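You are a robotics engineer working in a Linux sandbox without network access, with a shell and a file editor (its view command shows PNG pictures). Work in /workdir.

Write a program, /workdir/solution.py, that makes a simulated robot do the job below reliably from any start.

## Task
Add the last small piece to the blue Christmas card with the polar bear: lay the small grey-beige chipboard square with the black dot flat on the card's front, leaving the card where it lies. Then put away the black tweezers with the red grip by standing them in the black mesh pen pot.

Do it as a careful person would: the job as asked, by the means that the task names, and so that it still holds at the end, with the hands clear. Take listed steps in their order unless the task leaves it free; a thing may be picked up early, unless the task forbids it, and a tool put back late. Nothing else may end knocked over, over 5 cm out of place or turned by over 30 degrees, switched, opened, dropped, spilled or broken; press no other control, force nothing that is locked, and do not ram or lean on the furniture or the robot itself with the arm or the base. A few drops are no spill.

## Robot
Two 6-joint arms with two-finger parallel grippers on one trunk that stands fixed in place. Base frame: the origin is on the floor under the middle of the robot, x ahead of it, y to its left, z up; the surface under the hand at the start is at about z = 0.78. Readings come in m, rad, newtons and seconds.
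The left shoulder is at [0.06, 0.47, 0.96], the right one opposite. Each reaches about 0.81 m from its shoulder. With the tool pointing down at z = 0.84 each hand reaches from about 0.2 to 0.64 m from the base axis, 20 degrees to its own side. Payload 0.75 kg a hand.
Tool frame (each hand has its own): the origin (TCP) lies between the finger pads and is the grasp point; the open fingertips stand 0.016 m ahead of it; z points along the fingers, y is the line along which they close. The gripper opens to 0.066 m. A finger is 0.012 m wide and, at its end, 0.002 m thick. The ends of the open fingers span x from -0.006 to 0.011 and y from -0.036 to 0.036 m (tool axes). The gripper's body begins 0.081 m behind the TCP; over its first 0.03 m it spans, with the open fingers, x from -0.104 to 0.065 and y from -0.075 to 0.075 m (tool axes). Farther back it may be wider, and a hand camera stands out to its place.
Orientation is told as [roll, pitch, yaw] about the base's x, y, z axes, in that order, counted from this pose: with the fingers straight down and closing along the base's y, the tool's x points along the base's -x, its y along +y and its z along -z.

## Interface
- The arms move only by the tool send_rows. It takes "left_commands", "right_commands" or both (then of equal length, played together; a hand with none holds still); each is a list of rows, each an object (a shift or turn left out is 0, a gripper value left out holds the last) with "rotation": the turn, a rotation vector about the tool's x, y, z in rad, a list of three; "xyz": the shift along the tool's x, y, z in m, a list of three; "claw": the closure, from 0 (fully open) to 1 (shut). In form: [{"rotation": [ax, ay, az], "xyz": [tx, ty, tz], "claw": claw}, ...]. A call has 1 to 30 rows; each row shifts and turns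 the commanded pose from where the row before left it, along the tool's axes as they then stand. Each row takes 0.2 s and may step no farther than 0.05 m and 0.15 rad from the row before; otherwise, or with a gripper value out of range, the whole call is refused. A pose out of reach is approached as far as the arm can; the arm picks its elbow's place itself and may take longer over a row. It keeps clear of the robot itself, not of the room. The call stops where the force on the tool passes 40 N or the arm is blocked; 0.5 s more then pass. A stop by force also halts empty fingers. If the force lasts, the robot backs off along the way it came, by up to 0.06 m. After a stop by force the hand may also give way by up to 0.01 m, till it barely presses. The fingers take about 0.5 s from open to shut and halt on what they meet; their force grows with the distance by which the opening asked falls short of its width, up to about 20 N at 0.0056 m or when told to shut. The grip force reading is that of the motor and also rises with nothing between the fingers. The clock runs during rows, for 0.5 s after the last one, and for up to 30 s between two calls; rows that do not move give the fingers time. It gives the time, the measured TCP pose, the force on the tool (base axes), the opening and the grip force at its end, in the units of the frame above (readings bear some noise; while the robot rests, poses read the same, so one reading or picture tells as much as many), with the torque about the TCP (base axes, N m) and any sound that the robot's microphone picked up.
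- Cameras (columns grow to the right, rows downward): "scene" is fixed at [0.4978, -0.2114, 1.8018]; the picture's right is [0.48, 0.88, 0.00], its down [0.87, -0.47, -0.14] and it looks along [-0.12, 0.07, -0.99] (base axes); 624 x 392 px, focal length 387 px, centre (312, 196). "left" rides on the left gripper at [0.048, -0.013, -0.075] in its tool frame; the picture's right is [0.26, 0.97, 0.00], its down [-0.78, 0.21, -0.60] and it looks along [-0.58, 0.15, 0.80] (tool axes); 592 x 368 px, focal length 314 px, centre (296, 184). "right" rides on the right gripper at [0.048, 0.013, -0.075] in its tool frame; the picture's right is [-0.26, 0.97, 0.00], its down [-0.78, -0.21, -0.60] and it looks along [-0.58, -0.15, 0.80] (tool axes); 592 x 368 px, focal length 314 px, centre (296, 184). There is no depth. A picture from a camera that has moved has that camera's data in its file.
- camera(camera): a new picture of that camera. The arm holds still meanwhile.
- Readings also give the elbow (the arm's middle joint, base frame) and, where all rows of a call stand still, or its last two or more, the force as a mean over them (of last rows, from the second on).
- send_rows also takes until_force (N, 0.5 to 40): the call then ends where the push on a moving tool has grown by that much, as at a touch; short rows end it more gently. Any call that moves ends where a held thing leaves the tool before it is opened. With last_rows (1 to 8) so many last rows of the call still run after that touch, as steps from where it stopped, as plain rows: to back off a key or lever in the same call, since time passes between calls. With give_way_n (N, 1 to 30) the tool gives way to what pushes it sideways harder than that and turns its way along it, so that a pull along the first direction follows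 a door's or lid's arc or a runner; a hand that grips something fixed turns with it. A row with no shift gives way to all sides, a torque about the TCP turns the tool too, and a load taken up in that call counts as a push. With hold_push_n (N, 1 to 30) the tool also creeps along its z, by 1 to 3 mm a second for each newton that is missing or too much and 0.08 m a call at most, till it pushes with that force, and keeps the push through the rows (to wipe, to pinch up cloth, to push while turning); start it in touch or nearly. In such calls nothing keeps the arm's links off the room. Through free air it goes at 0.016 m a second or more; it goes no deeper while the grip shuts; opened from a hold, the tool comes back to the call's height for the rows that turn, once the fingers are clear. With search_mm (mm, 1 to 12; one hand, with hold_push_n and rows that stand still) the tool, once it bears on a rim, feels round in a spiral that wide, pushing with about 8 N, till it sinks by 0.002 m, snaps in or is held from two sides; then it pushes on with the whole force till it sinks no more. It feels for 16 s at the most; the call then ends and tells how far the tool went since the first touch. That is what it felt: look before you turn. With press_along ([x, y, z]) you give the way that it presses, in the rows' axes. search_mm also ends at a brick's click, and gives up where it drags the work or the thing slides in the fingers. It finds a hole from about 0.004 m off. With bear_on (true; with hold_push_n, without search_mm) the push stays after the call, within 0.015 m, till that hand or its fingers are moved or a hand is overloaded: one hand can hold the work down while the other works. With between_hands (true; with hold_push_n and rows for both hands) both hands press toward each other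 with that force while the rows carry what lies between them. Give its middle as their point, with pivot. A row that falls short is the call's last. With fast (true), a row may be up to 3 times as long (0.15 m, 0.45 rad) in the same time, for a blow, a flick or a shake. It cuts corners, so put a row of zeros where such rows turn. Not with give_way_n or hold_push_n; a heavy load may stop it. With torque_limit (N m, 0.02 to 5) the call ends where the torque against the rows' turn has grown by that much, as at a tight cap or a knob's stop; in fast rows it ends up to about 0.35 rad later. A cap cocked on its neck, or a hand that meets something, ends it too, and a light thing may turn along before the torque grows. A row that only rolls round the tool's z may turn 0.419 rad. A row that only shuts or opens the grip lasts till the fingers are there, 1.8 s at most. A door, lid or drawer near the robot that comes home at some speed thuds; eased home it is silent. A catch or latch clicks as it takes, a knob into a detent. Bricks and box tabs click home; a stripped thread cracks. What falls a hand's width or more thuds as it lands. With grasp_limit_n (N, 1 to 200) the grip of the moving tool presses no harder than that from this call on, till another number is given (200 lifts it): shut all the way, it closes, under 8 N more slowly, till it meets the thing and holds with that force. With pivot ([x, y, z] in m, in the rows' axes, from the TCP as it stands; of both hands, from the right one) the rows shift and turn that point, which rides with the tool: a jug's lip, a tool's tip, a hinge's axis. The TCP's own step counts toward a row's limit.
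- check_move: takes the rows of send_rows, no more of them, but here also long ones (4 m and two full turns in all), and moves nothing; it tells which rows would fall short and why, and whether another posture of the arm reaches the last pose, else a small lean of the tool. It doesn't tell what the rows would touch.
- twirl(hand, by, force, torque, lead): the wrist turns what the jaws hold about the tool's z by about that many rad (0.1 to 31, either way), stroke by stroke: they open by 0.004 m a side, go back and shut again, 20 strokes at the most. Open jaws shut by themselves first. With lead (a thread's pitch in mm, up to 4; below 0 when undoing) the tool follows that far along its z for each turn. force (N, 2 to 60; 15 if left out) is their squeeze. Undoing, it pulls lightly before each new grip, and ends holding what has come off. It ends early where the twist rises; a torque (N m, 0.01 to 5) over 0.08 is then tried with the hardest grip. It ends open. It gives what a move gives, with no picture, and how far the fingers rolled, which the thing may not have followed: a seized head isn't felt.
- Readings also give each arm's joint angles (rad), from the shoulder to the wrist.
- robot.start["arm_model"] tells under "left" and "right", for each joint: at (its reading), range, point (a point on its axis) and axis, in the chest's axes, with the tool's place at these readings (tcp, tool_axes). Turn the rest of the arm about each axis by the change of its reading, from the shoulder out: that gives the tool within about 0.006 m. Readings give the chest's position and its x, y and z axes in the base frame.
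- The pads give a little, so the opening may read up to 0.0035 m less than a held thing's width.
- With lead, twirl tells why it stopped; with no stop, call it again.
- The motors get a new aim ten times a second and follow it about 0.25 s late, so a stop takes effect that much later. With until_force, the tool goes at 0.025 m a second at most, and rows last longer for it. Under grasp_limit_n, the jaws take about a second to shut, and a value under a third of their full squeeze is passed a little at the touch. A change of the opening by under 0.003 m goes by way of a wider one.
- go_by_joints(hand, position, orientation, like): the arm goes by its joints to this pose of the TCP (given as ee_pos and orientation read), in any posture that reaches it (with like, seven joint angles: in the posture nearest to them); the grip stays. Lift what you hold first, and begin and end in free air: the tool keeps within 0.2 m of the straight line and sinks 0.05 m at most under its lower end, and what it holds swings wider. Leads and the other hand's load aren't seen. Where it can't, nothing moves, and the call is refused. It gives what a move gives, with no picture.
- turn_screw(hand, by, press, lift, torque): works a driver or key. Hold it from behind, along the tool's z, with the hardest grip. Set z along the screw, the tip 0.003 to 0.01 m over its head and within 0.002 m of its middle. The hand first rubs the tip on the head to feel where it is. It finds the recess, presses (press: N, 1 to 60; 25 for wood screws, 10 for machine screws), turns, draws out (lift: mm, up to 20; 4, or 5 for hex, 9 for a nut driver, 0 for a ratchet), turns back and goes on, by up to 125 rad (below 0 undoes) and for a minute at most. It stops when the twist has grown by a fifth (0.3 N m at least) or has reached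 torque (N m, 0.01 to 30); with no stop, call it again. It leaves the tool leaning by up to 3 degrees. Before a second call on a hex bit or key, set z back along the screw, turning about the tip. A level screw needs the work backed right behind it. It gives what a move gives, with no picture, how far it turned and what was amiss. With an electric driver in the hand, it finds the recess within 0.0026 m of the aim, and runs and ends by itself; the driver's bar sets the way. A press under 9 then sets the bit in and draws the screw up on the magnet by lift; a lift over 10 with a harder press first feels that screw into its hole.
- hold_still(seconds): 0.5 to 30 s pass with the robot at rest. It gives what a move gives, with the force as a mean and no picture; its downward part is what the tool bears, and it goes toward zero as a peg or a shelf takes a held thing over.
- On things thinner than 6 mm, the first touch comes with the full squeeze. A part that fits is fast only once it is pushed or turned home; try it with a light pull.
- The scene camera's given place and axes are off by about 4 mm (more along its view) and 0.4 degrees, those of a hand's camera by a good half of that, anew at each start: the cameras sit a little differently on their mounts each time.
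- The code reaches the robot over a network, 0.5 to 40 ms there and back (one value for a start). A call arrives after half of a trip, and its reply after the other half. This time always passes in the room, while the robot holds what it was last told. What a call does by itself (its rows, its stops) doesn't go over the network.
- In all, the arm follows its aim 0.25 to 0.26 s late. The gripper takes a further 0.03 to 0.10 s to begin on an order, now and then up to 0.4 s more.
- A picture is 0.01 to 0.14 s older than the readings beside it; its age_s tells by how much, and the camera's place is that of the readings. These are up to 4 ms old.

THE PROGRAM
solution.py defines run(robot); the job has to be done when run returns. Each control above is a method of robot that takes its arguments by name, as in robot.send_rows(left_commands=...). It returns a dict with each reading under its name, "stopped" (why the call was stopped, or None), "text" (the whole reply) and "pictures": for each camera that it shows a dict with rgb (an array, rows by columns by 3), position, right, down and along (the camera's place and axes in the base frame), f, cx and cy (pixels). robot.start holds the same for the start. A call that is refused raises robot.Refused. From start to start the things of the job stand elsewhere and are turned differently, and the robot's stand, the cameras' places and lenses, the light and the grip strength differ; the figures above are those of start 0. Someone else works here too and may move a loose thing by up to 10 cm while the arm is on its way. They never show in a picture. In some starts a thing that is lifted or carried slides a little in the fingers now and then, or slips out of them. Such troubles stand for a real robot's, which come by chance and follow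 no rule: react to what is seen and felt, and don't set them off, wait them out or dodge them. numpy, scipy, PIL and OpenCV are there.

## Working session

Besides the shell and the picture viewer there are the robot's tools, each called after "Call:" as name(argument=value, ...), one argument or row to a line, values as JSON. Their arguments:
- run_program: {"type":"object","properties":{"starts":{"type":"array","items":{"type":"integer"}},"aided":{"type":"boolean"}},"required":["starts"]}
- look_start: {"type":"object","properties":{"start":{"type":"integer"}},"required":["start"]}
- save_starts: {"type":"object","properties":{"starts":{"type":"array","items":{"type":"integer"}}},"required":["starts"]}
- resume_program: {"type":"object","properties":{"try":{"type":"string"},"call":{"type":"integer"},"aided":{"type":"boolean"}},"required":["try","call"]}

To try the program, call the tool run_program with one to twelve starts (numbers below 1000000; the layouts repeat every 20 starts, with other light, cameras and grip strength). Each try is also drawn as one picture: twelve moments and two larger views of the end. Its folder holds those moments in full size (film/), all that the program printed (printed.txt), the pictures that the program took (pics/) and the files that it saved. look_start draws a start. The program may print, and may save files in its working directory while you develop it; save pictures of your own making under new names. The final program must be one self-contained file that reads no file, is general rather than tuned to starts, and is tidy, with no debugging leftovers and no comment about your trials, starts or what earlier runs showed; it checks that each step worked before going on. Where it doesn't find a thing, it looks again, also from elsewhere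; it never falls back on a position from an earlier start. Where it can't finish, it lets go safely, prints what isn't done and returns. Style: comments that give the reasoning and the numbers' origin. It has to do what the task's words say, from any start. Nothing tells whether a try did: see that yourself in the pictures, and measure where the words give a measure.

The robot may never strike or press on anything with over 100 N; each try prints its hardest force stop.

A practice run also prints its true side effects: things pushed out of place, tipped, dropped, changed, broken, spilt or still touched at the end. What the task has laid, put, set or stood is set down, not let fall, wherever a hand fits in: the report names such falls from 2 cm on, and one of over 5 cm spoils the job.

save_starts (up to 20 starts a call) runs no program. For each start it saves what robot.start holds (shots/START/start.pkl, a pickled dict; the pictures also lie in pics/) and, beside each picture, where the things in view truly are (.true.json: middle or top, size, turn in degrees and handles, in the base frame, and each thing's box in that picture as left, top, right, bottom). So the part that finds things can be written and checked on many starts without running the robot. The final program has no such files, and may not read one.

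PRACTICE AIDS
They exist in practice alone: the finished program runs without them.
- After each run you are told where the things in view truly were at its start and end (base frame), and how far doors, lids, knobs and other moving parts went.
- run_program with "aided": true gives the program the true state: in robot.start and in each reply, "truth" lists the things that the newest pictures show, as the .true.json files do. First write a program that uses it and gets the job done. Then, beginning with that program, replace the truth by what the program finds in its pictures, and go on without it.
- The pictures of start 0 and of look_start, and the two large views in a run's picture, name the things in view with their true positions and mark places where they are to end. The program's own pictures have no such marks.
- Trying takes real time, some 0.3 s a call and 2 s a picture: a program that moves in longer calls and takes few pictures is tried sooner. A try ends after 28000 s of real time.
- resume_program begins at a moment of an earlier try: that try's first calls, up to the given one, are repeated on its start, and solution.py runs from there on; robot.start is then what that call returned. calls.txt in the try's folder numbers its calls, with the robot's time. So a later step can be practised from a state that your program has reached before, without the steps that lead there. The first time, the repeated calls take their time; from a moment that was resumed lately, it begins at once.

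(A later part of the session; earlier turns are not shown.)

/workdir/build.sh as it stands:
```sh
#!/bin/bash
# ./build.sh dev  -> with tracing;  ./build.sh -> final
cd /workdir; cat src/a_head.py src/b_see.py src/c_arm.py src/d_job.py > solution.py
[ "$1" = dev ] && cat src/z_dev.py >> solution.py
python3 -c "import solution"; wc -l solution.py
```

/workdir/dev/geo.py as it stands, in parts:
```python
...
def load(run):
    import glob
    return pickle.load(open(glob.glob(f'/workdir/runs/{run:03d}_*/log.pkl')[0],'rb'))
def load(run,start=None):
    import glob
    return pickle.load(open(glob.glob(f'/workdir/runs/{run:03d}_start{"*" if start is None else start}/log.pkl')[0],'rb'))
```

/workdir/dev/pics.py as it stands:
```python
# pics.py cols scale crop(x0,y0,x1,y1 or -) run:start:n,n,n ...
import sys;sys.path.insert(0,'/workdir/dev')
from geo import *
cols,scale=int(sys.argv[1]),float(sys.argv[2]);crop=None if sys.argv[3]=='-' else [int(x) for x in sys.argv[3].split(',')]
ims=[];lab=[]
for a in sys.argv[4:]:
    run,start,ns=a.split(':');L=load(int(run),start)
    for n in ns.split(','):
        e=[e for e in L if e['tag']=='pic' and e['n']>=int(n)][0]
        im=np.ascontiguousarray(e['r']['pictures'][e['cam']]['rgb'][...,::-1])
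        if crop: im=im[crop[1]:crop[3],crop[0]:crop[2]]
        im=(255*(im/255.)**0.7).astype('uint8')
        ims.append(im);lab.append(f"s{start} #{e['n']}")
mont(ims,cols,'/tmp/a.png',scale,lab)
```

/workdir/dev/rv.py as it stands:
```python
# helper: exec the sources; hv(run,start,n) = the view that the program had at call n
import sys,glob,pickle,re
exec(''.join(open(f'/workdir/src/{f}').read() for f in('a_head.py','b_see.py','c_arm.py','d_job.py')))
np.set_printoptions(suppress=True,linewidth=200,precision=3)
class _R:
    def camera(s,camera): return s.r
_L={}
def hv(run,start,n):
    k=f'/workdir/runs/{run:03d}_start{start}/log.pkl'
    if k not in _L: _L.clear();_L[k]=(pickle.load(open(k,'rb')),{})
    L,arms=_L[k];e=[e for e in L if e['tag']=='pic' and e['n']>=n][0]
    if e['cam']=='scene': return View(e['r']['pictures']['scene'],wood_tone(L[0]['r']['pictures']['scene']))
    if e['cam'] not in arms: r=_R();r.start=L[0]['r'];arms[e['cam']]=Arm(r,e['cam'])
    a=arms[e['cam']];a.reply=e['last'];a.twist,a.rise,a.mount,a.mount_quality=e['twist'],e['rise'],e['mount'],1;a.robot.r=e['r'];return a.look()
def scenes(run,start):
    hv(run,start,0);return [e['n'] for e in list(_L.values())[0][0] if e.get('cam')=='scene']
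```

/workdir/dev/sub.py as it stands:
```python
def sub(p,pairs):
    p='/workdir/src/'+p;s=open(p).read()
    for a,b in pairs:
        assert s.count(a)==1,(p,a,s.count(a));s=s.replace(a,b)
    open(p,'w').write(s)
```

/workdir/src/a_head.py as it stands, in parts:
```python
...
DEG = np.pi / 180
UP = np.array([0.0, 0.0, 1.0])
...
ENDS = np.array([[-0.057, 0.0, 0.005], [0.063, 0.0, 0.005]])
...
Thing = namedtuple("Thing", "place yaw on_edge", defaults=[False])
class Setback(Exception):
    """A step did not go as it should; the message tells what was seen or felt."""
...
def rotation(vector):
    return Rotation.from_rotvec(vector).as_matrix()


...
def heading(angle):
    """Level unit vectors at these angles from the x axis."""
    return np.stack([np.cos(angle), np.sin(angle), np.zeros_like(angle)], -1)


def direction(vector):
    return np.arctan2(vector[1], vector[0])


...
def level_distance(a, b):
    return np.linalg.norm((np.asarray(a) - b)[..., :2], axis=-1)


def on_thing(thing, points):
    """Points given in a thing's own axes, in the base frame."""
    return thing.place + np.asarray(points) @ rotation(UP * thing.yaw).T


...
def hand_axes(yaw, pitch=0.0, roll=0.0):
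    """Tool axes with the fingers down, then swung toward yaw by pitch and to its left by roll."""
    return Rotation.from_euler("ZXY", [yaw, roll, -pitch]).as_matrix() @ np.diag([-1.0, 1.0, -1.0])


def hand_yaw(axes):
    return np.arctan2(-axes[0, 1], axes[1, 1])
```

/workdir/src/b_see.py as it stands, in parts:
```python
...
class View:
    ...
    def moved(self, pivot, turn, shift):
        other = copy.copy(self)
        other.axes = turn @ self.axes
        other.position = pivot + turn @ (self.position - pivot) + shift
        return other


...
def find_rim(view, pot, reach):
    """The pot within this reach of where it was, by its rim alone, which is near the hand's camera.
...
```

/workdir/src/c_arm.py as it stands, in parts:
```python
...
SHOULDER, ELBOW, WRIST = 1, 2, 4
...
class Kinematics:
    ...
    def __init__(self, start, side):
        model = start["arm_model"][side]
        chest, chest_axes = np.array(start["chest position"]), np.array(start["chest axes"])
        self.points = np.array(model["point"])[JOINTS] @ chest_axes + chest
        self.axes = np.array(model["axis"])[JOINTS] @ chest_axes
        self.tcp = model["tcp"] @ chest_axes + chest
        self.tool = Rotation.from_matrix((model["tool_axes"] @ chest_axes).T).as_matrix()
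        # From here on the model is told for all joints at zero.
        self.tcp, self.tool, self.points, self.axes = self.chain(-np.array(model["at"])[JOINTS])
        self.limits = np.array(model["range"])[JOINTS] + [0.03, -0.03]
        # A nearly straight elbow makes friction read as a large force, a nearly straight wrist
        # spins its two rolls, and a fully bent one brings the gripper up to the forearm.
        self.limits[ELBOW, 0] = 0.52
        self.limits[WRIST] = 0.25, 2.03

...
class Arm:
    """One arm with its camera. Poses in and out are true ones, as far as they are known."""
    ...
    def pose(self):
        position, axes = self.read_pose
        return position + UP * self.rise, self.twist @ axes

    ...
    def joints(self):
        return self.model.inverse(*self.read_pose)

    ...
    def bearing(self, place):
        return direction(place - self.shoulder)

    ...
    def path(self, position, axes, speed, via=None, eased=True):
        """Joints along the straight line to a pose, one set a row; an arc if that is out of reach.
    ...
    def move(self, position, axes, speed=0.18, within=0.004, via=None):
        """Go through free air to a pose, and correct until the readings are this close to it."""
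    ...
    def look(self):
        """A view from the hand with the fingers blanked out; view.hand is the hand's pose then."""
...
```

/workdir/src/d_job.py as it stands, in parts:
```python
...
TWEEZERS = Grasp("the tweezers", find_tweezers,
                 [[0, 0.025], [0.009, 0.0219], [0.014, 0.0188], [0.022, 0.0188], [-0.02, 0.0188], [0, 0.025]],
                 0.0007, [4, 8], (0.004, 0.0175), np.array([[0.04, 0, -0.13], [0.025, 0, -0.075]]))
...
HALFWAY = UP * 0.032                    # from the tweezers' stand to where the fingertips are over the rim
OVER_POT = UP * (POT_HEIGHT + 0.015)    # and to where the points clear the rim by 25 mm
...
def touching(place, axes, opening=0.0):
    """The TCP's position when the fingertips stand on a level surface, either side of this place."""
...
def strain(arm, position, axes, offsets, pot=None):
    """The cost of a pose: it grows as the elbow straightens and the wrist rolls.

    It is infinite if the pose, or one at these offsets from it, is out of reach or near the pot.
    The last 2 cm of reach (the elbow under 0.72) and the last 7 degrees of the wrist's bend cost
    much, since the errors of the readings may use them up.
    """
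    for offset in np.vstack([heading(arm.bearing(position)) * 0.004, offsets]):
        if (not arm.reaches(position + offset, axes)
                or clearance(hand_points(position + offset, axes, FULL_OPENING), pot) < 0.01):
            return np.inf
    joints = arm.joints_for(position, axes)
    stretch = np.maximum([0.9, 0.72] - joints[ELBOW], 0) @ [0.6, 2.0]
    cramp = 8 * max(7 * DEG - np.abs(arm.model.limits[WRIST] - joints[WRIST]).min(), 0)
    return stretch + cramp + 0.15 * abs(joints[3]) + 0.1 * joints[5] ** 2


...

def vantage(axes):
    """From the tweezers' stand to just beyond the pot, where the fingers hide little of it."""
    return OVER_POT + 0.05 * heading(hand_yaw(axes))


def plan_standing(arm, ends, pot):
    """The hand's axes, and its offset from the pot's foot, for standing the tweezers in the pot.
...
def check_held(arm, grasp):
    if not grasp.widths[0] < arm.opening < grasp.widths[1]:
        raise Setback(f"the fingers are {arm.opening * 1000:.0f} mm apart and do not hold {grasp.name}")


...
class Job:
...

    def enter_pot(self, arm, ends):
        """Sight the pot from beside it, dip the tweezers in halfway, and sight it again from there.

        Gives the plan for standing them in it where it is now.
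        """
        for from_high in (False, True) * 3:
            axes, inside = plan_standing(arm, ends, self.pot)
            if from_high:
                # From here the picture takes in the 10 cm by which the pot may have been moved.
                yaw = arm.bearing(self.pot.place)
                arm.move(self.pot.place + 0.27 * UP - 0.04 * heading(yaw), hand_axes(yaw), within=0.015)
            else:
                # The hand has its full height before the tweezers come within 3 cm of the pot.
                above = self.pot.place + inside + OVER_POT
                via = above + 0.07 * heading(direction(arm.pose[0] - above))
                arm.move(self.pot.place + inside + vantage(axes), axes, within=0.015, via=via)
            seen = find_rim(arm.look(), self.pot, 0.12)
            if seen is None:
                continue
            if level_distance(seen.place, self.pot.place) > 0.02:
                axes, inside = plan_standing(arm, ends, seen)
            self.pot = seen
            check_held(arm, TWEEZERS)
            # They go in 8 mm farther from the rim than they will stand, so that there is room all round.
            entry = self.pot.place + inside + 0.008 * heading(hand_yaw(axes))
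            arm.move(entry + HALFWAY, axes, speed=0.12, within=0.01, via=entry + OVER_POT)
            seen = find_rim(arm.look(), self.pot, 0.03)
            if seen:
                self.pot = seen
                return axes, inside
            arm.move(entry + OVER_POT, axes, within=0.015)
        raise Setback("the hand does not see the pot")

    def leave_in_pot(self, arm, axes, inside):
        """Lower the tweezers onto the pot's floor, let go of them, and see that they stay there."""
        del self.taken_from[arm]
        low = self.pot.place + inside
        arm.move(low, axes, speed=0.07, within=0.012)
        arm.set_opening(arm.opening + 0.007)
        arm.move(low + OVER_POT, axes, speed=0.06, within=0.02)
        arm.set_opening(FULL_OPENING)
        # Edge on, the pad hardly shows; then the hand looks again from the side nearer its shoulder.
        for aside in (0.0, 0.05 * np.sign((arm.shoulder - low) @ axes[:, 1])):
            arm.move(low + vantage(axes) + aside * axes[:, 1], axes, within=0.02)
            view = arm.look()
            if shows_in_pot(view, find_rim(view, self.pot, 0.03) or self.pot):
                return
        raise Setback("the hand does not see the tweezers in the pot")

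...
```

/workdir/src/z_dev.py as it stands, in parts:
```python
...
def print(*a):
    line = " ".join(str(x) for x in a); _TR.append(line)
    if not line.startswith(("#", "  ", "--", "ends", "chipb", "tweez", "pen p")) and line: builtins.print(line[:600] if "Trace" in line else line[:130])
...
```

```bash
cd /workdir; cat > /tmp/e.py <<'E'
import sys;sys.path.insert(0,'/workdir/dev')
from sub import sub
sub('c_arm.py',[("self.limits[WRIST] = 0.25, 2.03","self.limits[WRIST] = 0.15, 2.03")])
sub('d_job.py',[
('''    The last 2 cm of reach (the elbow under 0.72) and the last 7 degrees of the wrist's bend cost
    much, since the errors of the readings may use them up.
''','''    The last 2 cm of reach (the elbow under 0.72) and the last degrees at either end of the wrist's
    bend cost much, since the errors of the readings may use them up.
'''),
("    cramp = 8 * max(7 * DEG - np.abs(arm.model.limits[WRIST] - joints[WRIST]).min(), 0)\n",
 "    cramp = 8 * max(*[13 * DEG, 7 * DEG] - np.abs(arm.model.limits[WRIST] - joints[WRIST]), 0)\n"),
('''def vantage(axes):
    """From the tweezers' stand to just beyond the pot, where the fingers hide little of it."""
    return OVER_POT + 0.05 * heading(hand_yaw(axes))


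''',''),
('''        """Sight the pot from beside it, dip the tweezers in halfway, and sight it again from there.

        Gives the plan for standing them in it where it is now.
        """
        for from_high in (False, True) * 3:
            axes, inside = plan_standing(arm, ends, self.pot)
            if from_high:
                # From here the picture takes in the 10 cm by which the pot may have been moved.
                yaw = arm.bearing(self.pot.place)
                arm.move(self.pot.place + 0.27 * UP - 0.04 * heading(yaw), hand_axes(yaw), within=0.015)
            else:
                # The hand has its full height before the tweezers come within 3 cm of the pot.
                above = self.pot.place + inside + OVER_POT
                via = above + 0.07 * heading(direction(arm.pose[0] - above))
                arm.move(self.pot.place + inside + vantage(axes), axes, within=0.015, via=via)
            seen = find_rim(arm.look(), self.pot, 0.12)
            if seen is None:
                continue
            if level_distance(seen.place, self.pot.place) > 0.02:
                axes, inside = plan_standing(arm, ends, seen)
            self.pot = seen
            check_held(arm, TWEEZERS)
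            # They go in 8 mm farther from the rim than they will stand, so that there is room all round.
            entry = self.pot.place + inside + 0.008 * heading(hand_yaw(axes))
            arm.move(entry + HALFWAY, axes, speed=0.12, within=0.01, via=entry + OVER_POT)
            seen = find_rim(arm.look(), self.pot, 0.03)
            if seen:
                self.pot = seen
                return axes, inside
            arm.move(entry + OVER_POT, axes, within=0.015)
        raise Setback("the hand does not see the pot")
''','''        """Sight the pot from above, dip the tweezers in halfway, and sight it again from there.

        Gives the plan for standing them in it where it is now.
        """
        for _ in range(5):
            axes, inside = plan_standing(arm, ends, self.pot)
            ahead = heading(hand_yaw(axes))
            # From 15 mm ahead, the rim shows midway between the fingers and the picture's edge.
            above = self.pot.place + inside + OVER_POT + 0.015 * ahead
            # The hand has its full height before the tweezers come within 3 cm of the pot.
            arm.move(above, axes, within=0.015, via=above + 0.085 * heading(direction(arm.pose[0] - above)))
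            if not self.sight_pot(arm, 0.12):
                # From here the picture takes in the 10 cm by which the pot may have been moved.
                yaw = arm.bearing(self.pot.place)
                arm.move(self.pot.place + 0.27 * UP - 0.04 * heading(yaw), hand_axes(yaw), within=0.015)
                self.sight_pot(arm, 0.14)
                continue
            check_held(arm, TWEEZERS)
            # They go in 5 mm farther from the rim than they will stand, so that there is room all round.
            entry = self.pot.place + inside + 0.005 * ahead
            arm.move(entry + HALFWAY, axes, speed=0.12, within=0.01, via=entry + OVER_POT)
            if self.sight_pot(arm, 0.03):
                return axes, inside
            arm.move(entry + OVER_POT, axes, within=0.015)
        raise Setback("the hand does not see the pot")
'''),
('''    def enter_pot(self, arm, ends):''','''    def sight_pot(self, arm, reach):
        """Look for the pot from the hand; tells whether it is within the 25 mm that two cameras differ by."""
        seen, before = find_rim(arm.look(), self.pot, reach), self.pot
        self.pot = seen or before
        return bool(seen and level_distance(seen.place, before.place) < 0.025)

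    def enter_pot(self, arm, ends):'''),
('''        # Edge on, the pad hardly shows; then the hand looks again from the side nearer its shoulder.
        for aside in (0.0, 0.05 * np.sign((arm.shoulder - low) @ axes[:, 1])):
            arm.move(low + vantage(axes) + aside * axes[:, 1], axes, within=0.02)
''','''        # The pad faces ahead. Edge on it hardly shows; then the hand looks again from the side.
        for aside in (0.0, 0.05 * np.sign((arm.shoulder - low) @ axes[:, 1])):
            arm.move(low + OVER_POT + 0.04 * heading(hand_yaw(axes)) + aside * axes[:, 1], axes, within=0.02)
'''),
])
E
python3 /tmp/e.py; python3 dev/pics.py 3 0.85 - 30:125:68 30:128:65 38:151:66 46:169:63 46:168:62 46:163:64 >/dev/null; cat > /tmp/r.py <<'E'
exec(open('/workdir/dev/rv.py').read())
L=pickle.load(open('/workdir/runs/046_start166/log.pkl','rb'))
r=_R();r.start=L[0]['r'];a=Arm(r,'right');a.reply=[e for e in L if e.get('n')==75][0]['r']
pot=Thing(np.array([.448,-.39,.78]),0.)
for p,ro in ((42,0),(42,-10),(34,-10),(18,0),(10,0)):
    ax=hand_axes(1.3,p*DEG,ro*DEG);th=Thing(np.array([.69,-.2,.786]),1.3);pos=touching(th.place,ax,0.028)+UP*0.0007
    ends=(on_thing(th,ENDS)-pos)@ax
    axes,inside=plan_standing(a,ends,pot);R=rotation(UP*hand_yaw(axes))
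    print(p,ro,'inside',inside@R*1e3,'points',(inside+axes@ends[1])@R*1e3,'tail',(inside+axes@ends[0])@R*1e3, 'pitch',np.arcsin((axes[:,2]@R)[0])/DEG)
E
python3 /tmp/r.py
```

```text
42 0 inside [-8.323  0.    84.292] points [ 3.  0. 16.] tail [-41.953   0.    127.262] pitch -26.000000000000014
42 -10 inside [-7.789 -0.075 87.34 ] points [ 1.  0. 18.] tail [-43.953  -0.    129.262] pitch -26.000000000000018
34 -10 inside [-7.848 -0.055 89.401] points [ 0.  0. 22.] tail [-44.953   0.    133.262] pitch -34.0
18 0 inside [-14.789   0.     98.61 ] points [-5.  0. 36.] tail [-49.953  -0.    147.262] pitch -50.00000000000001
10 0 inside [-18.179   0.    102.969] points [-8.  0. 42.] tail [-52.953  -0.    153.262] pitch -57.99999999999999
```

View /tmp/a.png

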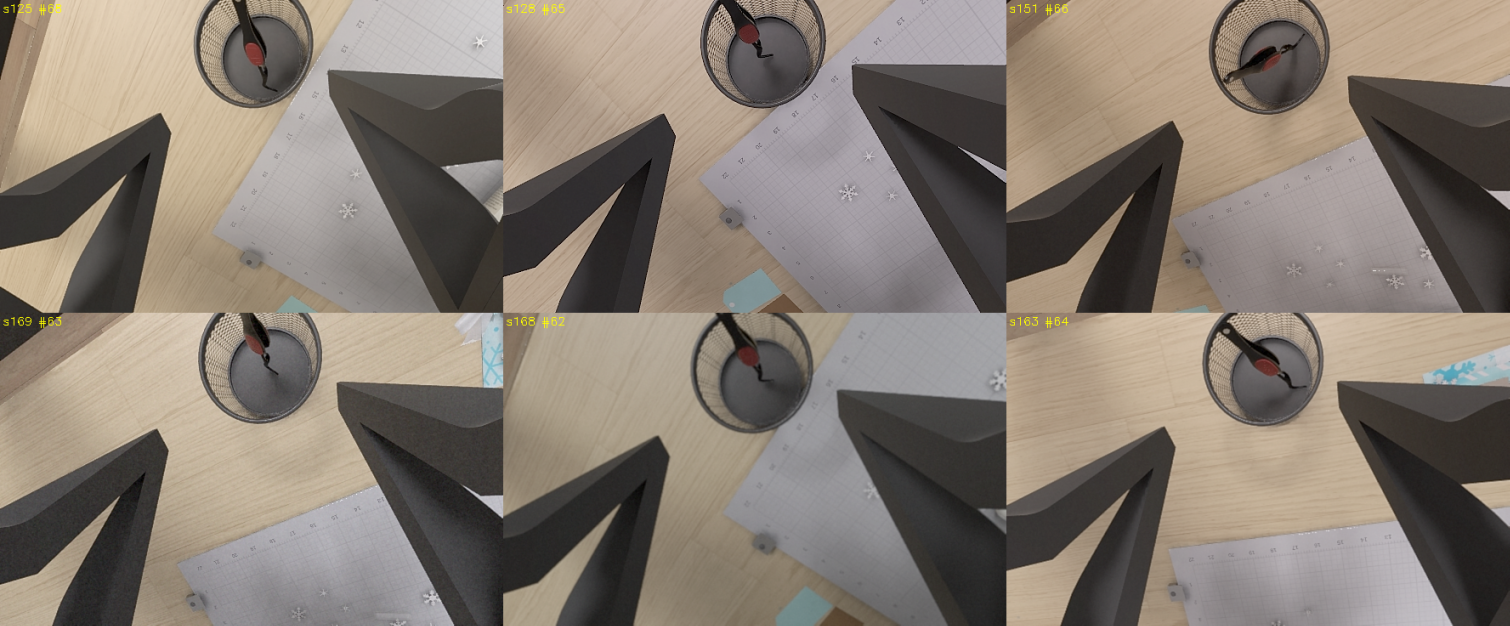

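```bash
cd /workdir; cat > /tmp/e.py <<'E'
import sys;sys.path.insert(0,'/workdir/dev')
from sub import sub
sub('d_job.py',[
('''            ahead = heading(hand_yaw(axes))
            # From 15 mm ahead, the rim shows midway between the fingers and the picture's edge.
            above = self.pot.place + inside + OVER_POT + 0.015 * ahead
''','''            # From 15 mm ahead, the rim shows midway between the fingers and the picture's edge.
            above = self.pot.place + inside + OVER_POT + 0.015 * heading(hand_yaw(axes))
'''),
('''            # They go in 5 mm farther from the rim than they will stand, so that there is room all round.
            entry = self.pot.place + inside + 0.005 * ahead
            arm.move(entry + HALFWAY, axes, speed=0.12, within=0.01, via=entry + OVER_POT)
''','''            low = self.pot.place + inside
            arm.move(low + HALFWAY, axes, speed=0.12, within=0.01, via=low + OVER_POT)
'''),
("arm.move(entry + OVER_POT, axes, within=0.015)","arm.move(low + OVER_POT, axes, within=0.015)"),
("0.085 * heading(direction","0.07 * heading(direction"),
("0.04 * heading(hand_yaw(axes)) + aside","0.03 * heading(hand_yaw(axes)) + aside"),
])
E
python3 /tmp/e.py; ./build.sh dev
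```

```text
1451 solution.py
```

Call:
run_program(
  starts=[166,171,172,173,174,175,176,177,178,179,180,181],
  aided=true,
)

```text
start 166: the program ran to its end; ended at 123 s after 68 calls; force stops 0; side effects: none; picture: runs/048_start166/film.png
truly, at the start (base frame, m): chipboard square middle [0.379, 0.224, 0.781], turned -124.0 degrees; tweezers middle [0.688, -0.189, 0.791], turned -99.0 degrees; pen pot middle [0.442, -0.39, 0.829], turned -121.0 degrees; card front middle [0.384, 0.001, 0.782], turned to -0.0 degrees (shut 0.0, open 172.0); ribbon bow middle [0.412, 0.015, 0.786], turned to -0.0 degrees (shut -4.0, open 60.0); ribbon bow middle [0.431, 0.039, 0.783], turned to -4.5 degrees (shut -9.0, open 60.0); pointed paper snowflake middle [0.608, -0.33, 0.786], turned -82.0 degrees; pick cap middle [0.641, -0.229, 0.791], turned 69.0 degrees; feathery paper snowflake middle [0.637, -0.182, 0.786], turned -72.0 degrees; wax pick middle [0.587, 0.013, 0.79], turned 99.0 degrees; pointed paper snowflake middle [0.661, -0.228, 0.786], turned -70.0 degrees; tweezer grip middle [0.686, -0.196, 0.796], turned to -0.0 degrees (shut 0.0, open 4.0)
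truly, at the end (base frame, m): chipboard square middle [0.378, -0.014, 0.785], turned -149.0 degrees; tweezers middle [0.431, -0.406, 0.839], turned -109.0 degrees; pen pot middle [0.44, -0.387, 0.829], turned -120.0 degrees; tweezer grip middle [0.433, -0.405, 0.848], turned to -0.0 degrees (shut 0.0, open 4.0); card offcut middle [0.525, 0.594, 0.784], turned -95.0 degrees; card offcut middle [0.525, 0.618, 0.784], turned -91.0 degrees; scrap tray middle [0.525, 0.63, 0.792], turned -90.0 degrees
truly, parts that move: card front turns from 0 (shut) to 172 (open) degrees: -0 at the start, -0 to -0 on the way, -0 at the end; ribbon bow turns from -4 (shut) to 60 (open) degrees: -0 at the start, -0 to 0.1 on the way, 0.1 at the end; ribbon bow turns from -9 (shut) to 60 (open) degrees: -4.5 at the start, -4.5 to -4.2 on the way, -4.5 at the end; tweezer grip turns from 0 (shut) to 4 (open) degrees: -0 at the start, -0 to 0.3 on the way, -0 at the end; sequin box lid turns from 0 (shut) to 150 (open) degrees: -0 at the start, -0 to -0 on the way, -0 at the end; ribbon bow turns from -4 (shut) to 60 (open) degrees: 0.1 at the start, 0.1 to 0.1 on the way, 0.1 at the end

start 171: the program ran to its end; ended at 119 s after 66 calls; force stops 0; side effects: none; picture: runs/048_start171/film.png
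truly, at the start (base frame, m): chipboard square middle [0.371, 0.196, 0.781], turned 51.0 degrees; tweezers middle [0.688, -0.189, 0.791], turned -99.0 degrees; pen pot middle [0.385, -0.243, 0.829], turned -127.0 degrees; card front middle [0.377, 0.033, 0.782], turned to -0.0 degrees (shut 0.0, open 172.0); ribbon bow middle [0.382, 0.003, 0.786], turned to -0.0 degrees (shut -4.0, open 60.0); ribbon bow middle [0.399, -0.023, 0.783], turned to -4.5 degrees (shut -9.0, open 60.0); wax pick middle [0.587, 0.013, 0.79], turned 99.0 degrees; feathery paper snowflake middle [0.637, -0.182, 0.786], turned -72.0 degrees; pick cap middle [0.641, -0.23, 0.791], turned 69.0 degrees; pointed paper snowflake middle [0.608, -0.33, 0.786], turned -82.0 degrees; pointed paper snowflake middle [0.661, -0.228, 0.786], turned -70.0 degrees
truly, at the end (base frame, m): chipboard square middle [0.362, 0.041, 0.785], turned 15.0 degrees; tweezers middle [0.381, -0.246, 0.83], turned -91.0 degrees; pen pot middle [0.385, -0.243, 0.829], turned -127.0 degrees; tweezer grip middle [0.386, -0.249, 0.837], turned to -0.0 degrees (shut 0.0, open 4.0); card offcut middle [0.525, 0.594, 0.784], turned -95.0 degrees; card offcut middle [0.525, 0.618, 0.784], turned -91.0 degrees; scrap tray middle [0.525, 0.63, 0.792], turned -90.0 degrees; card offcut middle [0.525, 0.642, 0.784], turned -87.0 degrees; card offcut middle [0.525, 0.666, 0.784], turned -83.0 degrees
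truly, parts that move: card front turns from 0 (shut) to 172 (open) degrees: -0 at the start, -0 to -0 on the way, -0 at the end; ribbon bow turns from -4 (shut) to 60 (open) degrees: -0 at the start, -3.9 to -0 on the way, -3.9 at the end; ribbon bow turns from -9 (shut) to 60 (open) degrees: -4.5 at the start, -4.5 to -4 on the way, -4.5 at the end; tweezer grip turns from 0 (shut) to 4 (open) degrees: -0 at the start, -0 to -0 on the way, -0 at the end; sequin box lid turns from 0 (shut) to 150 (open) degrees: -0 at the start, -0 to -0 on the way, -0 at the end

start 172: the program ran to its end; ended at 134 s after 74 calls; force stops 0; side effects: none; picture: runs/048_start172/film.png
truly, at the start (base frame, m): chipboard square middle [0.388, 0.224, 0.781], turned 176.0 degrees; tweezers middle [0.688, -0.189, 0.791], turned -99.0 degrees; pen pot middle [0.406, -0.375, 0.829], turned -6.0 degrees; ribbon bow middle [0.375, -0.032, 0.786], turned to -0.0 degrees (shut -4.0, open 60.0); card front middle [0.387, -0.004, 0.782], turned to -0.0 degrees (shut 0.0, open 172.0); ribbon bow middle [0.375, -0.063, 0.783], turned to -4.5 degrees (shut -9.0, open 60.0); wax pick middle [0.587, 0.013, 0.79], turned 99.0 degrees; pointed paper snowflake middle [0.608, -0.33, 0.786], turned -82.0 degrees; pick cap middle [0.641, -0.229, 0.791], turned 69.0 degrees; feathery paper snowflake middle [0.637, -0.182, 0.786], turned -72.0 degrees; pointed paper snowflake middle [0.661, -0.228, 0.786], turned -70.0 degrees
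truly, at the end (base frame, m): chipboard square middle [0.379, 0.014, 0.785], turned 160.0 degrees; tweezers middle [0.4, -0.374, 0.831], turned -131.0 degrees; pen pot middle [0.408, -0.377, 0.829], turned -6.0 degrees; tweezer grip middle [0.401, -0.38, 0.837], turned to -0.0 degrees (shut 0.0, open 4.0); card offcut middle [0.525, 0.594, 0.784], turned -95.0 degrees; card offcut middle [0.525, 0.618, 0.784], turned -91.0 degrees; scrap tray middle [0.525, 0.63, 0.792], turned -90.0 degrees; card offcut middle [0.525, 0.642, 0.784], turned -87.0 degrees; card offcut middle [0.525, 0.666, 0.784], turned -83.0 degrees
truly, parts that move: ribbon bow turns from -4 (shut) to 60 (open) degrees: -0 at the start, -3.6 to -0 on the way, -3.1 at the end; card front turns from 0 (shut) to 172 (open) degrees: -0 at the start, -0 to -0 on the way, -0 at the end; ribbon bow turns from -9 (shut) to 60 (open) degrees: -4.5 at the start, -4.5 to -3.9 on the way, -3.9 at the end; tweezer grip turns from 0 (shut) to 4 (open) degrees: -0 at the start, -0 to -0 on the way, -0 at the end; sequin box lid turns from 0 (shut) to 150 (open) degrees: -0 at the start, -0 to -0 on the way, -0 at the end; ribbon bow turns from -9 (shut) to 60 (open) degrees: -4.1 at the start, -4.5 to -4.1 on the way, -4.5 at the end; ribbon bow turns from -9 (shut) to 60 (open) degrees: -4.5 at the start, -4.5 to -4.5 on the way, -4.5 at the end

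start 173: the program ran to its end; ended at 120 s after 63 calls; force stops 0; side effects: none; picture: runs/048_start173/film.png
truly, at the start (base frame, m): chipboard square middle [0.378, 0.184, 0.781], turned -26.0 degrees; tweezers middle [0.688, -0.189, 0.791], turned -99.0 degrees; pen pot middle [0.393, -0.297, 0.829], turned 166.0 degrees; ribbon bow middle [0.321, 0.051, 0.783], turned to -4.5 degrees (shut -9.0, open 60.0); ribbon bow middle [0.351, 0.056, 0.786], turned to -0.0 degrees (shut -4.0, open 60.0); card front middle [0.381, 0.048, 0.782], turned to -0.0 degrees (shut 0.0, open 172.0); wax pick middle [0.587, 0.013, 0.79], turned 99.0 degrees; feathery paper snowflake middle [0.637, -0.182, 0.786], turned -72.0 degrees; pick cap middle [0.641, -0.229, 0.791], turned 69.0 degrees; pointed paper snowflake middle [0.608, -0.33, 0.786], turned -82.0 degrees
truly, at the end (base frame, m): chipboard square middle [0.395, 0.057, 0.785], turned -16.0 degrees; tweezers middle [0.37, -0.301, 0.84], turned -158.0 degrees; pen pot middle [0.393, -0.297, 0.829], turned 166.0 degrees; tweezer grip middle [0.373, -0.302, 0.848], turned to -0.0 degrees (shut 0.0, open 4.0); card offcut middle [0.525, 0.594, 0.784], turned -95.0 degrees; card offcut middle [0.525, 0.618, 0.784], turned -91.0 degrees; scrap tray middle [0.525, 0.63, 0.792], turned -90.0 degrees; card offcut middle [0.525, 0.642, 0.784], turned -87.0 degrees; card offcut middle [0.525, 0.666, 0.784], turned -83.0 degrees
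truly, parts that move: ribbon bow turns from -9 (shut) to 60 (open) degrees: -4.5 at the start, -4.5 to -4.5 on the way, -4.5 at the end; ribbon bow turns from -4 (shut) to 60 (open) degrees: -0 at the start, -3.4 to -0 on the way, -3.4 at the end; card front turns from 0 (shut) to 172 (open) degrees: -0 at the start, -0 to -0 on the way, -0 at the end; tweezer grip turns from 0 (shut) to 4 (open) degrees: -0 at the start, -0 to -0 on the way, -0 at the end; sequin box lid turns from 0 (shut) to 150 (open) degrees: -0 at the start, -0 to -0 on the way, -0 at the end; ribbon bow turns from -9 (shut) to 60 (open) degrees: -3.9 at the start, -4.5 to -3.9 on the way, -4.5 at the end; ribbon bow turns from -4 (shut) to 60 (open) degrees: -3.4 at the start, -3.4 to -3.4 on the way, -3.4 at the end

start 174: the program ran to its end; ended at 128 s after 56 calls; force stops 0; side effects: none; picture: runs/048_start174/film.png
truly, at the start (base frame, m): chipboard square middle [0.381, 0.2, 0.781], turned 156.0 degrees; tweezers middle [0.688, -0.189, 0.791], turned -99.0 degrees; pen pot middle [0.363, -0.388, 0.829], turned -135.0 degrees; ribbon bow middle [0.369, 0.043, 0.786], turned to -0.0 degrees (shut -4.0, open 60.0); ribbon bow middle [0.356, 0.071, 0.783], turned to -4.5 degrees (shut -9.0, open 60.0); card front middle [0.371, 0.012, 0.782], turned to -0.0 degrees (shut 0.0, open 172.0); wax pick middle [0.587, 0.013, 0.79], turned 99.0 degrees; pointed paper snowflake middle [0.608, -0.33, 0.786], turned -82.0 degrees
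truly, at the end (base frame, m): chipboard square middle [0.386, 0.006, 0.785], turned 95.0 degrees; tweezers middle [0.697, -0.104, 0.79], turned -94.0 degrees; pen pot middle [0.363, -0.388, 0.829], turned -135.0 degrees; card offcut middle [0.525, 0.594, 0.784], turned -95.0 degrees; card offcut middle [0.525, 0.618, 0.784], turned -91.0 degrees; scrap tray middle [0.525, 0.63, 0.792], turned -90.0 degrees; card offcut middle [0.525, 0.642, 0.784], turned -87.0 degrees; card offcut middle [0.525, 0.666, 0.784], turned -83.0 degrees
truly, parts that move: ribbon bow turns from -4 (shut) to 60 (open) degrees: -0 at the start, -3.7 to -0 on the way, -3.7 at the end; ribbon bow turns from -9 (shut) to 60 (open) degrees: -4.5 at the start, -4.5 to -3.8 on the way, -3.8 at the end; card front turns from 0 (shut) to 172 (open) degrees: -0 at the start, -0 to -0 on the way, -0 at the end; tweezer grip turns from 0 (shut) to 4 (open) degrees: -0 at the start, -0 to -0 on the way, -0 at the end; sequin box lid turns from 0 (shut) to 150 (open) degrees: -0 at the start, -0 to -0 on the way, -0 at the end; ribbon bow turns from -4 (shut) to 60 (open) degrees: -4 at the start, -4 to -4 on the way, -4 at the end; ribbon bow turns from -4 (shut) to 60 (open) degrees: -4 at the start, -4 to -2.1 on the way, -4 at the end; ribbon bow turns from -9 (shut) to 60 (open) degrees: -4.1 at the start, -4.5 to -4.1 on the way, -4.5 at the end
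Setback: the hand does not see the tweezers at the same place as before
Setback: no hand can get at the tweezers
Setback: no hand can get at the tweezers
Setback: no hand can get at the tweezers
Setback: no hand can get at the tweezers
Setback: no hand can get at the tweezers
Setback: no hand can get at the tweezers
Setback: no hand can get at the tweezers
Not done: the tweezers are not seen in the pot.

start 175: the program ran to its end; ended at 140 s after 79 calls; force stops 0; side effects: none; picture: runs/048_start175/film.png
truly, at the start (base frame, m): chipboard square middle [0.376, 0.131, 0.781], turned -87.0 degrees; tweezers middle [0.688, -0.189, 0.791], turned -99.0 degrees; pen pot middle [0.325, -0.316, 0.829], turned -51.0 degrees; ribbon bow middle [0.356, -0.03, 0.786], turned to -0.0 degrees (shut -4.0, open 60.0); ribbon bow middle [0.336, -0.053, 0.783], turned to -4.5 degrees (shut -9.0, open 60.0); card front middle [0.384, -0.017, 0.782], turned to -0.0 degrees (shut 0.0, open 172.0); wax pick middle [0.587, 0.013, 0.79], turned 99.0 degrees
truly, at the end (base frame, m): chipboard square middle [0.388, 0.001, 0.785], turned -63.0 degrees; tweezers middle [0.305, -0.319, 0.839], turned -151.0 degrees; pen pot middle [0.325, -0.318, 0.829], turned -51.0 degrees; tweezer grip middle [0.307, -0.323, 0.846], turned to -0.0 degrees (shut 0.0, open 4.0); card offcut middle [0.525, 0.594, 0.784], turned -95.0 degrees; card offcut middle [0.525, 0.618, 0.784], turned -91.0 degrees; scrap tray middle [0.525, 0.63, 0.792], turned -90.0 degrees; card offcut middle [0.525, 0.642, 0.784], turned -87.0 degrees; card offcut middle [0.525, 0.666, 0.784], turned -83.0 degrees
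truly, parts that move: ribbon bow turns from -4 (shut) to 60 (open) degrees: -0 at the start, -0 to 3.8 on the way, 1 at the end; ribbon bow turns from -9 (shut) to 60 (open) degrees: -4.5 at the start, -4.5 to -4.3 on the way, -4.3 at the end; card front turns from 0 (shut) to 172 (open) degrees: -0 at the start, -0 to -0 on the way, -0 at the end; tweezer grip turns from 0 (shut) to 4 (open) degrees: -0 at the start, -0 to -0 on the way, -0 at the end; sequin box lid turns from 0 (shut) to 150 (open) degrees: -0 at the start, -0 to -0 on the way, -0 at the end; ribbon bow turns from -9 (shut) to 60 (open) degrees: -3.6 at the start, -3.6 to -3.6 on the way, -3.6 at the end; ribbon bow turns from -9 (shut) to 60 (open) degrees: -4 at the start, -4.5 to -4 on the way, -4.5 at the end

start 176: the program ran to its end; ended at 139 s after 78 calls; force stops 0; side effects: none; picture: runs/048_start176/film.png
truly, at the start (base frame, m): chipboard square middle [0.395, 0.216, 0.781], turned 119.0 degrees; tweezers middle [0.688, -0.139, 0.791], turned -99.0 degrees; pen pot middle [0.413, -0.351, 0.829], turned 176.0 degrees; card front middle [0.403, 0.032, 0.782], turned to -0.0 degrees (shut 0.0, open 172.0); ribbon bow middle [0.428, 0.013, 0.786], turned to -0.0 degrees (shut -4.0, open 60.0); ribbon bow middle [0.457, 0.005, 0.783], turned to -4.5 degrees (shut -9.0, open 60.0); pointed paper snowflake middle [0.608, -0.28, 0.786], turned -82.0 degrees; pick cap middle [0.641, -0.18, 0.791], turned 69.0 degrees; wax pick middle [0.587, 0.063, 0.79], turned 99.0 degrees; feathery paper snowflake middle [0.637, -0.132, 0.786], turned -72.0 degrees; pointed paper snowflake middle [0.661, -0.178, 0.786], turned -70.0 degrees; tweezer grip middle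 [0.686, -0.146, 0.796], turned to -0.0 degrees (shut 0.0, open 4.0)
truly, at the end (base frame, m): chipboard square middle [0.384, 0.029, 0.785], turned 138.0 degrees; christmas card middle [0.404, 0.034, 0.78], turned 144.0 degrees; tweezers middle [0.401, -0.351, 0.831], turned -107.0 degrees; pen pot middle [0.413, -0.351, 0.829], turned 176.0 degrees; tweezer grip middle [0.404, -0.354, 0.839], turned to -0.0 degrees (shut 0.0, open 4.0)
truly, parts that move: card front turns from 0 (shut) to 172 (open) degrees: -0 at the start, -0 to -0 on the way, -0 at the end; ribbon bow turns from -4 (shut) to 60 (open) degrees: -0 at the start, -0 to -0 on the way, 0 at the end; ribbon bow turns from -9 (shut) to 60 (open) degrees: -4.5 at the start, -4.5 to -4.2 on the way, -4.5 at the end; tweezer grip turns from 0 (shut) to 4 (open) degrees: -0 at the start, -0 to 0.1 on the way, -0 at the end; sequin box lid turns from 0 (shut) to 150 (open) degrees: -0 at the start, -0 to -0 on the way, -0 at the end; ribbon bow turns from -4 (shut) to 60 (open) degrees: 0.1 at the start, 0.1 to 0.1 on the way, 0.1 at the end; ribbon bow turns from -9 (shut) to 60 (open) degrees: -4.5 at the start, -4.5 to -4.5 on the way, -4.5 at the end

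start 177: the program ran to its end; ended at 140 s after 74 calls; force stops 0; side effects: none; picture: runs/048_start177/film.png
truly, at the start (base frame, m): chipboard square middle [0.384, 0.159, 0.781], turned 25.0 degrees; tweezers middle [0.688, -0.189, 0.791], turned -99.0 degrees; pen pot middle [0.371, -0.299, 0.829], turned -89.0 degrees; card front middle [0.381, -0.073, 0.782], turned to -0.0 degrees (shut 0.0, open 172.0); ribbon bow middle [0.41, -0.061, 0.786], turned to -0.0 degrees (shut -4.0, open 60.0); ribbon bow middle [0.431, -0.039, 0.783], turned to -4.5 degrees (shut -9.0, open 60.0); wax pick middle [0.587, 0.013, 0.79], turned 99.0 degrees
truly, at the end (base frame, m): chipboard square middle [0.37, -0.084, 0.785], turned -68.0 degrees; tweezers middle [0.362, -0.294, 0.831], turned -135.0 degrees; pen pot middle [0.371, -0.299, 0.829], turned -89.0 degrees; tweezer grip middle [0.364, -0.299, 0.838], turned to -0.0 degrees (shut 0.0, open 4.0); card offcut middle [0.525, 0.594, 0.784], turned -95.0 degrees; card offcut middle [0.525, 0.618, 0.784], turned -91.0 degrees; scrap tray middle [0.525, 0.63, 0.792], turned -90.0 degrees
truly, parts that move: card front turns from 0 (shut) to 172 (open) degrees: -0 at the start, -0 to -0 on the way, -0 at the end; ribbon bow turns from -4 (shut) to 60 (open) degrees: -0 at the start, -0 to -0 on the way, 0 at the end; ribbon bow turns from -9 (shut) to 60 (open) degrees: -4.5 at the start, -4.5 to -4.4 on the way, -4.4 at the end; tweezer grip turns from 0 (shut) to 4 (open) degrees: -0 at the start, -0 to -0 on the way, -0 at the end; sequin box lid turns from 0 (shut) to 150 (open) degrees: -0 at the start, -0 to -0 on the way, -0 at the end; ribbon bow turns from -4 (shut)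 to 60 (open) degrees: 0.1 at the start, 0.1 to 0.1 on the way, 0.1 at the end; ribbon bow turns from -9 (shut) to 60 (open) degrees: -4.4 at the start, -4.5 to -4.4 on the way, -4.5 at the end; ribbon bow turns from -4 (shut) to 60 (open) degrees: 0.1 at the start, 0.1 to 0.1 on the way, 0.1 at the end

start 178: the program ran to its end; ended at 126 s after 69 calls; force stops 0; side effects: none; picture: runs/048_start178/film.png
truly, at the start (base frame, m): chipboard square middle [0.408, 0.212, 0.781], turned -2.0 degrees; tweezers middle [0.688, -0.189, 0.791], turned -99.0 degrees; pen pot middle [0.365, -0.4, 0.829], turned -131.0 degrees; ribbon bow middle [0.34, 0.003, 0.783], turned to -4.5 degrees (shut -9.0, open 60.0); ribbon bow middle [0.37, 0.005, 0.786], turned to -0.0 degrees (shut -4.0, open 60.0); card front middle [0.399, -0.006, 0.782], turned to -0.0 degrees (shut 0.0, open 172.0); pointed paper snowflake middle [0.608, -0.33, 0.786], turned -82.0 degrees; pick cap middle [0.641, -0.23, 0.791], turned 69.0 degrees; feathery paper snowflake middle [0.637, -0.182, 0.786], turned -72.0 degrees; pointed paper snowflake middle [0.661, -0.228, 0.786], turned -70.0 degrees; wax pick middle [0.587, 0.013, 0.79], turned 99.0 degrees; tweezer grip middle [0.686, -0.196, 0.796], turned to -0.0 degrees (shut 0.0, open 4.0); glue bottle middle [0.73, -0.219, 0.811], turned 0.0 degrees; gift tag middle [0.639, -0.505, 0.78], turned -94.0 degrees; nozzle cap middle [0.728, -0.147, 0.811], turned -10.0 degrees
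truly, at the end (base frame, m): chipboard square middle [0.416, -0.002, 0.785], turned -19.0 degrees; tweezers middle [0.357, -0.397, 0.831], turned -134.0 degrees; pen pot middle [0.365, -0.4, 0.829], turned -131.0 degrees; tweezer grip middle [0.359, -0.402, 0.838], turned to -0.0 degrees (shut 0.0, open 4.0); card offcut middle [0.525, 0.594, 0.784], turned -95.0 degrees; card offcut middle [0.525, 0.618, 0.784], turned -91.0 degrees; scrap tray middle [0.525, 0.63, 0.792], turned -90.0 degrees; card offcut middle [0.525, 0.642, 0.784], turned -87.0 degrees; card offcut middle [0.525, 0.666, 0.784], turned -83.0 degrees
truly, parts that move: ribbon bow turns from -9 (shut) to 60 (open) degrees: -4.5 at the start, -4.5 to -4.1 on the way, -4.5 at the end; ribbon bow turns from -4 (shut) to 60 (open) degrees: -0 at the start, -0.1 to 0.4 on the way, 0.4 at the end; card front turns from 0 (shut) to 172 (open) degrees: -0 at the start, -0 to -0 on the way, -0 at the end; tweezer grip turns from 0 (shut) to 4 (open) degrees: -0 at the start, -0 to -0 on the way, -0 at the end; sequin box lid turns from 0 (shut) to 150 (open) degrees: -0 at the start, -0 to -0 on the way, -0 at the end

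start 179: the program ran to its end; ended at 129 s after 71 calls; force stops 0; side effects: none; picture: runs/048_start179/film.png
truly, at the start (base frame, m): chipboard square middle [0.377, 0.17, 0.781], turned 31.0 degrees; tweezers middle [0.688, -0.189, 0.791], turned -99.0 degrees; pen pot middle [0.425, -0.243, 0.829], turned 155.0 degrees; card front middle [0.395, -0.04, 0.782], turned to -0.0 degrees (shut 0.0, open 172.0); ribbon bow middle [0.424, -0.053, 0.786], turned to -0.0 degrees (shut -4.0, open 60.0); ribbon bow middle [0.454, -0.054, 0.783], turned to -4.5 degrees (shut -9.0, open 60.0); pointed paper snowflake middle [0.608, -0.33, 0.786], turned -82.0 degrees; pick cap middle [0.641, -0.229, 0.791], turned 69.0 degrees; wax pick middle [0.587, 0.013, 0.79], turned 99.0 degrees; feathery paper snowflake middle [0.637, -0.182, 0.786], turned -72.0 degrees; pointed paper snowflake middle [0.661, -0.228, 0.786], turned -70.0 degrees; tweezer grip middle [0.686, -0.196, 0.796], turned to -0.0 degrees (shut 0.0, open 4.0)
truly, at the end (base frame, m): chipboard square middle [0.378, -0.049, 0.785], turned 51.0 degrees; christmas card middle [0.396, -0.038, 0.78], turned 157.0 degrees; tweezers middle [0.418, -0.237, 0.831], turned -163.0 degrees; pen pot middle [0.424, -0.246, 0.829], turned 154.0 degrees; tweezer grip middle [0.418, -0.243, 0.838], turned to -0.0 degrees (shut 0.0, open 4.0); card offcut middle [0.525, 0.594, 0.784], turned -95.0 degrees; card offcut middle [0.525, 0.618, 0.784], turned -91.0 degrees; scrap tray middle [0.525, 0.63, 0.792], turned -90.0 degrees; card offcut middle [0.525, 0.642, 0.784], turned -87.0 degrees; card offcut middle [0.525, 0.666, 0.784], turned -83.0 degrees
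truly, parts that move: card front turns from 0 (shut) to 172 (open) degrees: -0 at the start, -0 to -0 on the way, -0 at the end; ribbon bow turns from -4 (shut) to 60 (open) degrees: -0 at the start, -0.6 to -0 on the way, -0.1 at the end; ribbon bow turns from -9 (shut) to 60 (open) degrees: -4.5 at the start, -4.5 to -4.4 on the way, -4.5 at the end; tweezer grip turns from 0 (shut) to 4 (open) degrees: -0 at the start, -0 to -0 on the way, -0 at the end; sequin box lid turns from 0 (shut) to 150 (open) degrees: -0 at the start, -0 to -0 on the way, -0 at the end; ribbon bow turns from -9 (shut) to 60 (open) degrees: -4.5 at the start, -4.5 to -4.5 on the way, -4.5 at the end

start 180: the program ran to its end; ended at 140 s after 73 calls; force stops 0; side effects: none; picture: runs/048_start180/film.png
truly, at the start (base frame, m): chipboard square middle [0.379, -0.01, 0.781], turned 29.0 degrees; tweezers middle [0.688, -0.189, 0.791], turned -99.0 degrees; pen pot middle [0.4, -0.276, 0.829], turned -44.0 degrees; card front middle [0.374, -0.136, 0.782], turned to -0.0 degrees (shut 0.0, open 172.0); ribbon bow middle [0.371, -0.167, 0.786], turned to -0.0 degrees (shut -4.0, open 60.0); ribbon bow middle [0.379, -0.196, 0.783], turned to -4.5 degrees (shut -9.0, open 60.0); wax pick middle [0.587, 0.013, 0.79], turned 99.0 degrees
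truly, at the end (base frame, m): chipboard square middle [0.364, -0.122, 0.785], turned 85.0 degrees; tweezers middle [0.378, -0.284, 0.84], turned -149.0 degrees; pen pot middle [0.4, -0.276, 0.829], turned -44.0 degrees; tweezer grip middle [0.381, -0.284, 0.849], turned to -0.0 degrees (shut 0.0, open 4.0); card offcut middle [0.525, 0.618, 0.784], turned -91.0 degrees; scrap tray middle [0.525, 0.63, 0.792], turned -90.0 degrees; card offcut middle [0.525, 0.642, 0.784], turned -87.0 degrees; card offcut middle [0.525, 0.666, 0.784], turned -83.0 degrees
truly, parts that move: card front turns from 0 (shut) to 172 (open) degrees: -0 at the start, -0 to -0 on the way, -0 at the end; ribbon bow turns from -4 (shut) to 60 (open) degrees: -0 at the start, -0 to -0 on the way, -0 at the end; ribbon bow turns from -9 (shut) to 60 (open) degrees: -4.5 at the start, -4.5 to -4.5 on the way, -4.5 at the end; tweezer grip turns from 0 (shut) to 4 (open) degrees: -0 at the start, -0 to -0 on the way, -0 at the end; sequin box lid turns from 0 (shut) to 150 (open) degrees: -0 at the start, -0 to -0 on the way, -0 at the end; ribbon bow turns from -4 (shut) to 60 (open) degrees: -3.4 at the start, -3.4 to -3.4 on the way, -3.4 at the end; ribbon bow turns from -9 (shut) to 60 (open) degrees: -4.2 at the start, -4.2 to -4.2 on the way, -4.2 at the end; ribbon bow turns from -9 (shut) to 60 (open) degrees: -3.6 at the start, -4.5 to -3.6 on the way, -4.5 at the end

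start 181: the program ran to its end; ended at 131 s after 75 calls; force stops 0; side effects: none; picture: runs/048_start181/film.png
truly, at the start (base frame, m): chipboard square middle [0.404, 0.144, 0.781], turned -39.0 degrees; tweezers middle [0.688, -0.189, 0.791], turned -99.0 degrees; pen pot middle [0.355, -0.306, 0.829], turned 70.0 degrees; card front middle [0.394, 0.001, 0.782], turned to -0.0 degrees (shut 0.0, open 172.0); ribbon bow middle [0.41, -0.025, 0.786], turned to -0.0 degrees (shut -4.0, open 60.0); ribbon bow middle [0.436, -0.042, 0.783], turned to -4.5 degrees (shut -9.0, open 60.0); pointed paper snowflake middle [0.608, -0.33, 0.786], turned -82.0 degrees; pick cap middle [0.641, -0.229, 0.791], turned 69.0 degrees; wax pick middle [0.587, 0.013, 0.79], turned 99.0 degrees; feathery paper snowflake middle [0.637, -0.182, 0.786], turned -72.0 degrees; pointed paper snowflake middle [0.661, -0.228, 0.786], turned -70.0 degrees; tweezer grip middle [0.686, -0.196, 0.796], turned to -0.0 degrees (shut 0.0, open 4.0)
truly, at the end (base frame, m): chipboard square middle [0.374, 0.0, 0.785], turned -53.0 degrees; christmas card middle [0.395, 0.002, 0.78], turned 125.0 degrees; tweezers middle [0.35, -0.302, 0.831], turned -160.0 degrees; pen pot middle [0.355, -0.306, 0.829], turned 70.0 degrees; tweezer grip middle [0.35, -0.305, 0.839], turned to -0.0 degrees (shut 0.0, open 4.0); card offcut middle [0.525, 0.594, 0.784], turned -95.0 degrees; card offcut middle [0.525, 0.618, 0.784], turned -91.0 degrees; scrap tray middle [0.525, 0.63, 0.792], turned -90.0 degrees; card offcut middle [0.525, 0.642, 0.784], turned -87.0 degrees; card offcut middle [0.525, 0.666, 0.784], turned -83.0 degrees
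truly, parts that move: card front turns from 0 (shut) to 172 (open) degrees: -0 at the start, -0 to -0 on the way, -0 at the end; ribbon bow turns from -4 (shut) to 60 (open) degrees: -0 at the start, -0 to 6.9 on the way, 1 at the end; ribbon bow turns from -9 (shut) to 60 (open) degrees: -4.5 at the start, -4.5 to -4.4 on the way, -4.5 at the end; tweezer grip turns from 0 (shut) to 4 (open) degrees: -0 at the start, -0 to -0 on the way, -0 at the end; sequin box lid turns from 0 (shut) to 150 (open) degrees: -0 at the start, -0 to -0 on the way, -0 at the end; ribbon bow turns from -9 (shut) to 60 (open) degrees: -4.5 at the start, -4.5 to -4.5 on the way, -4.5 at the end
```

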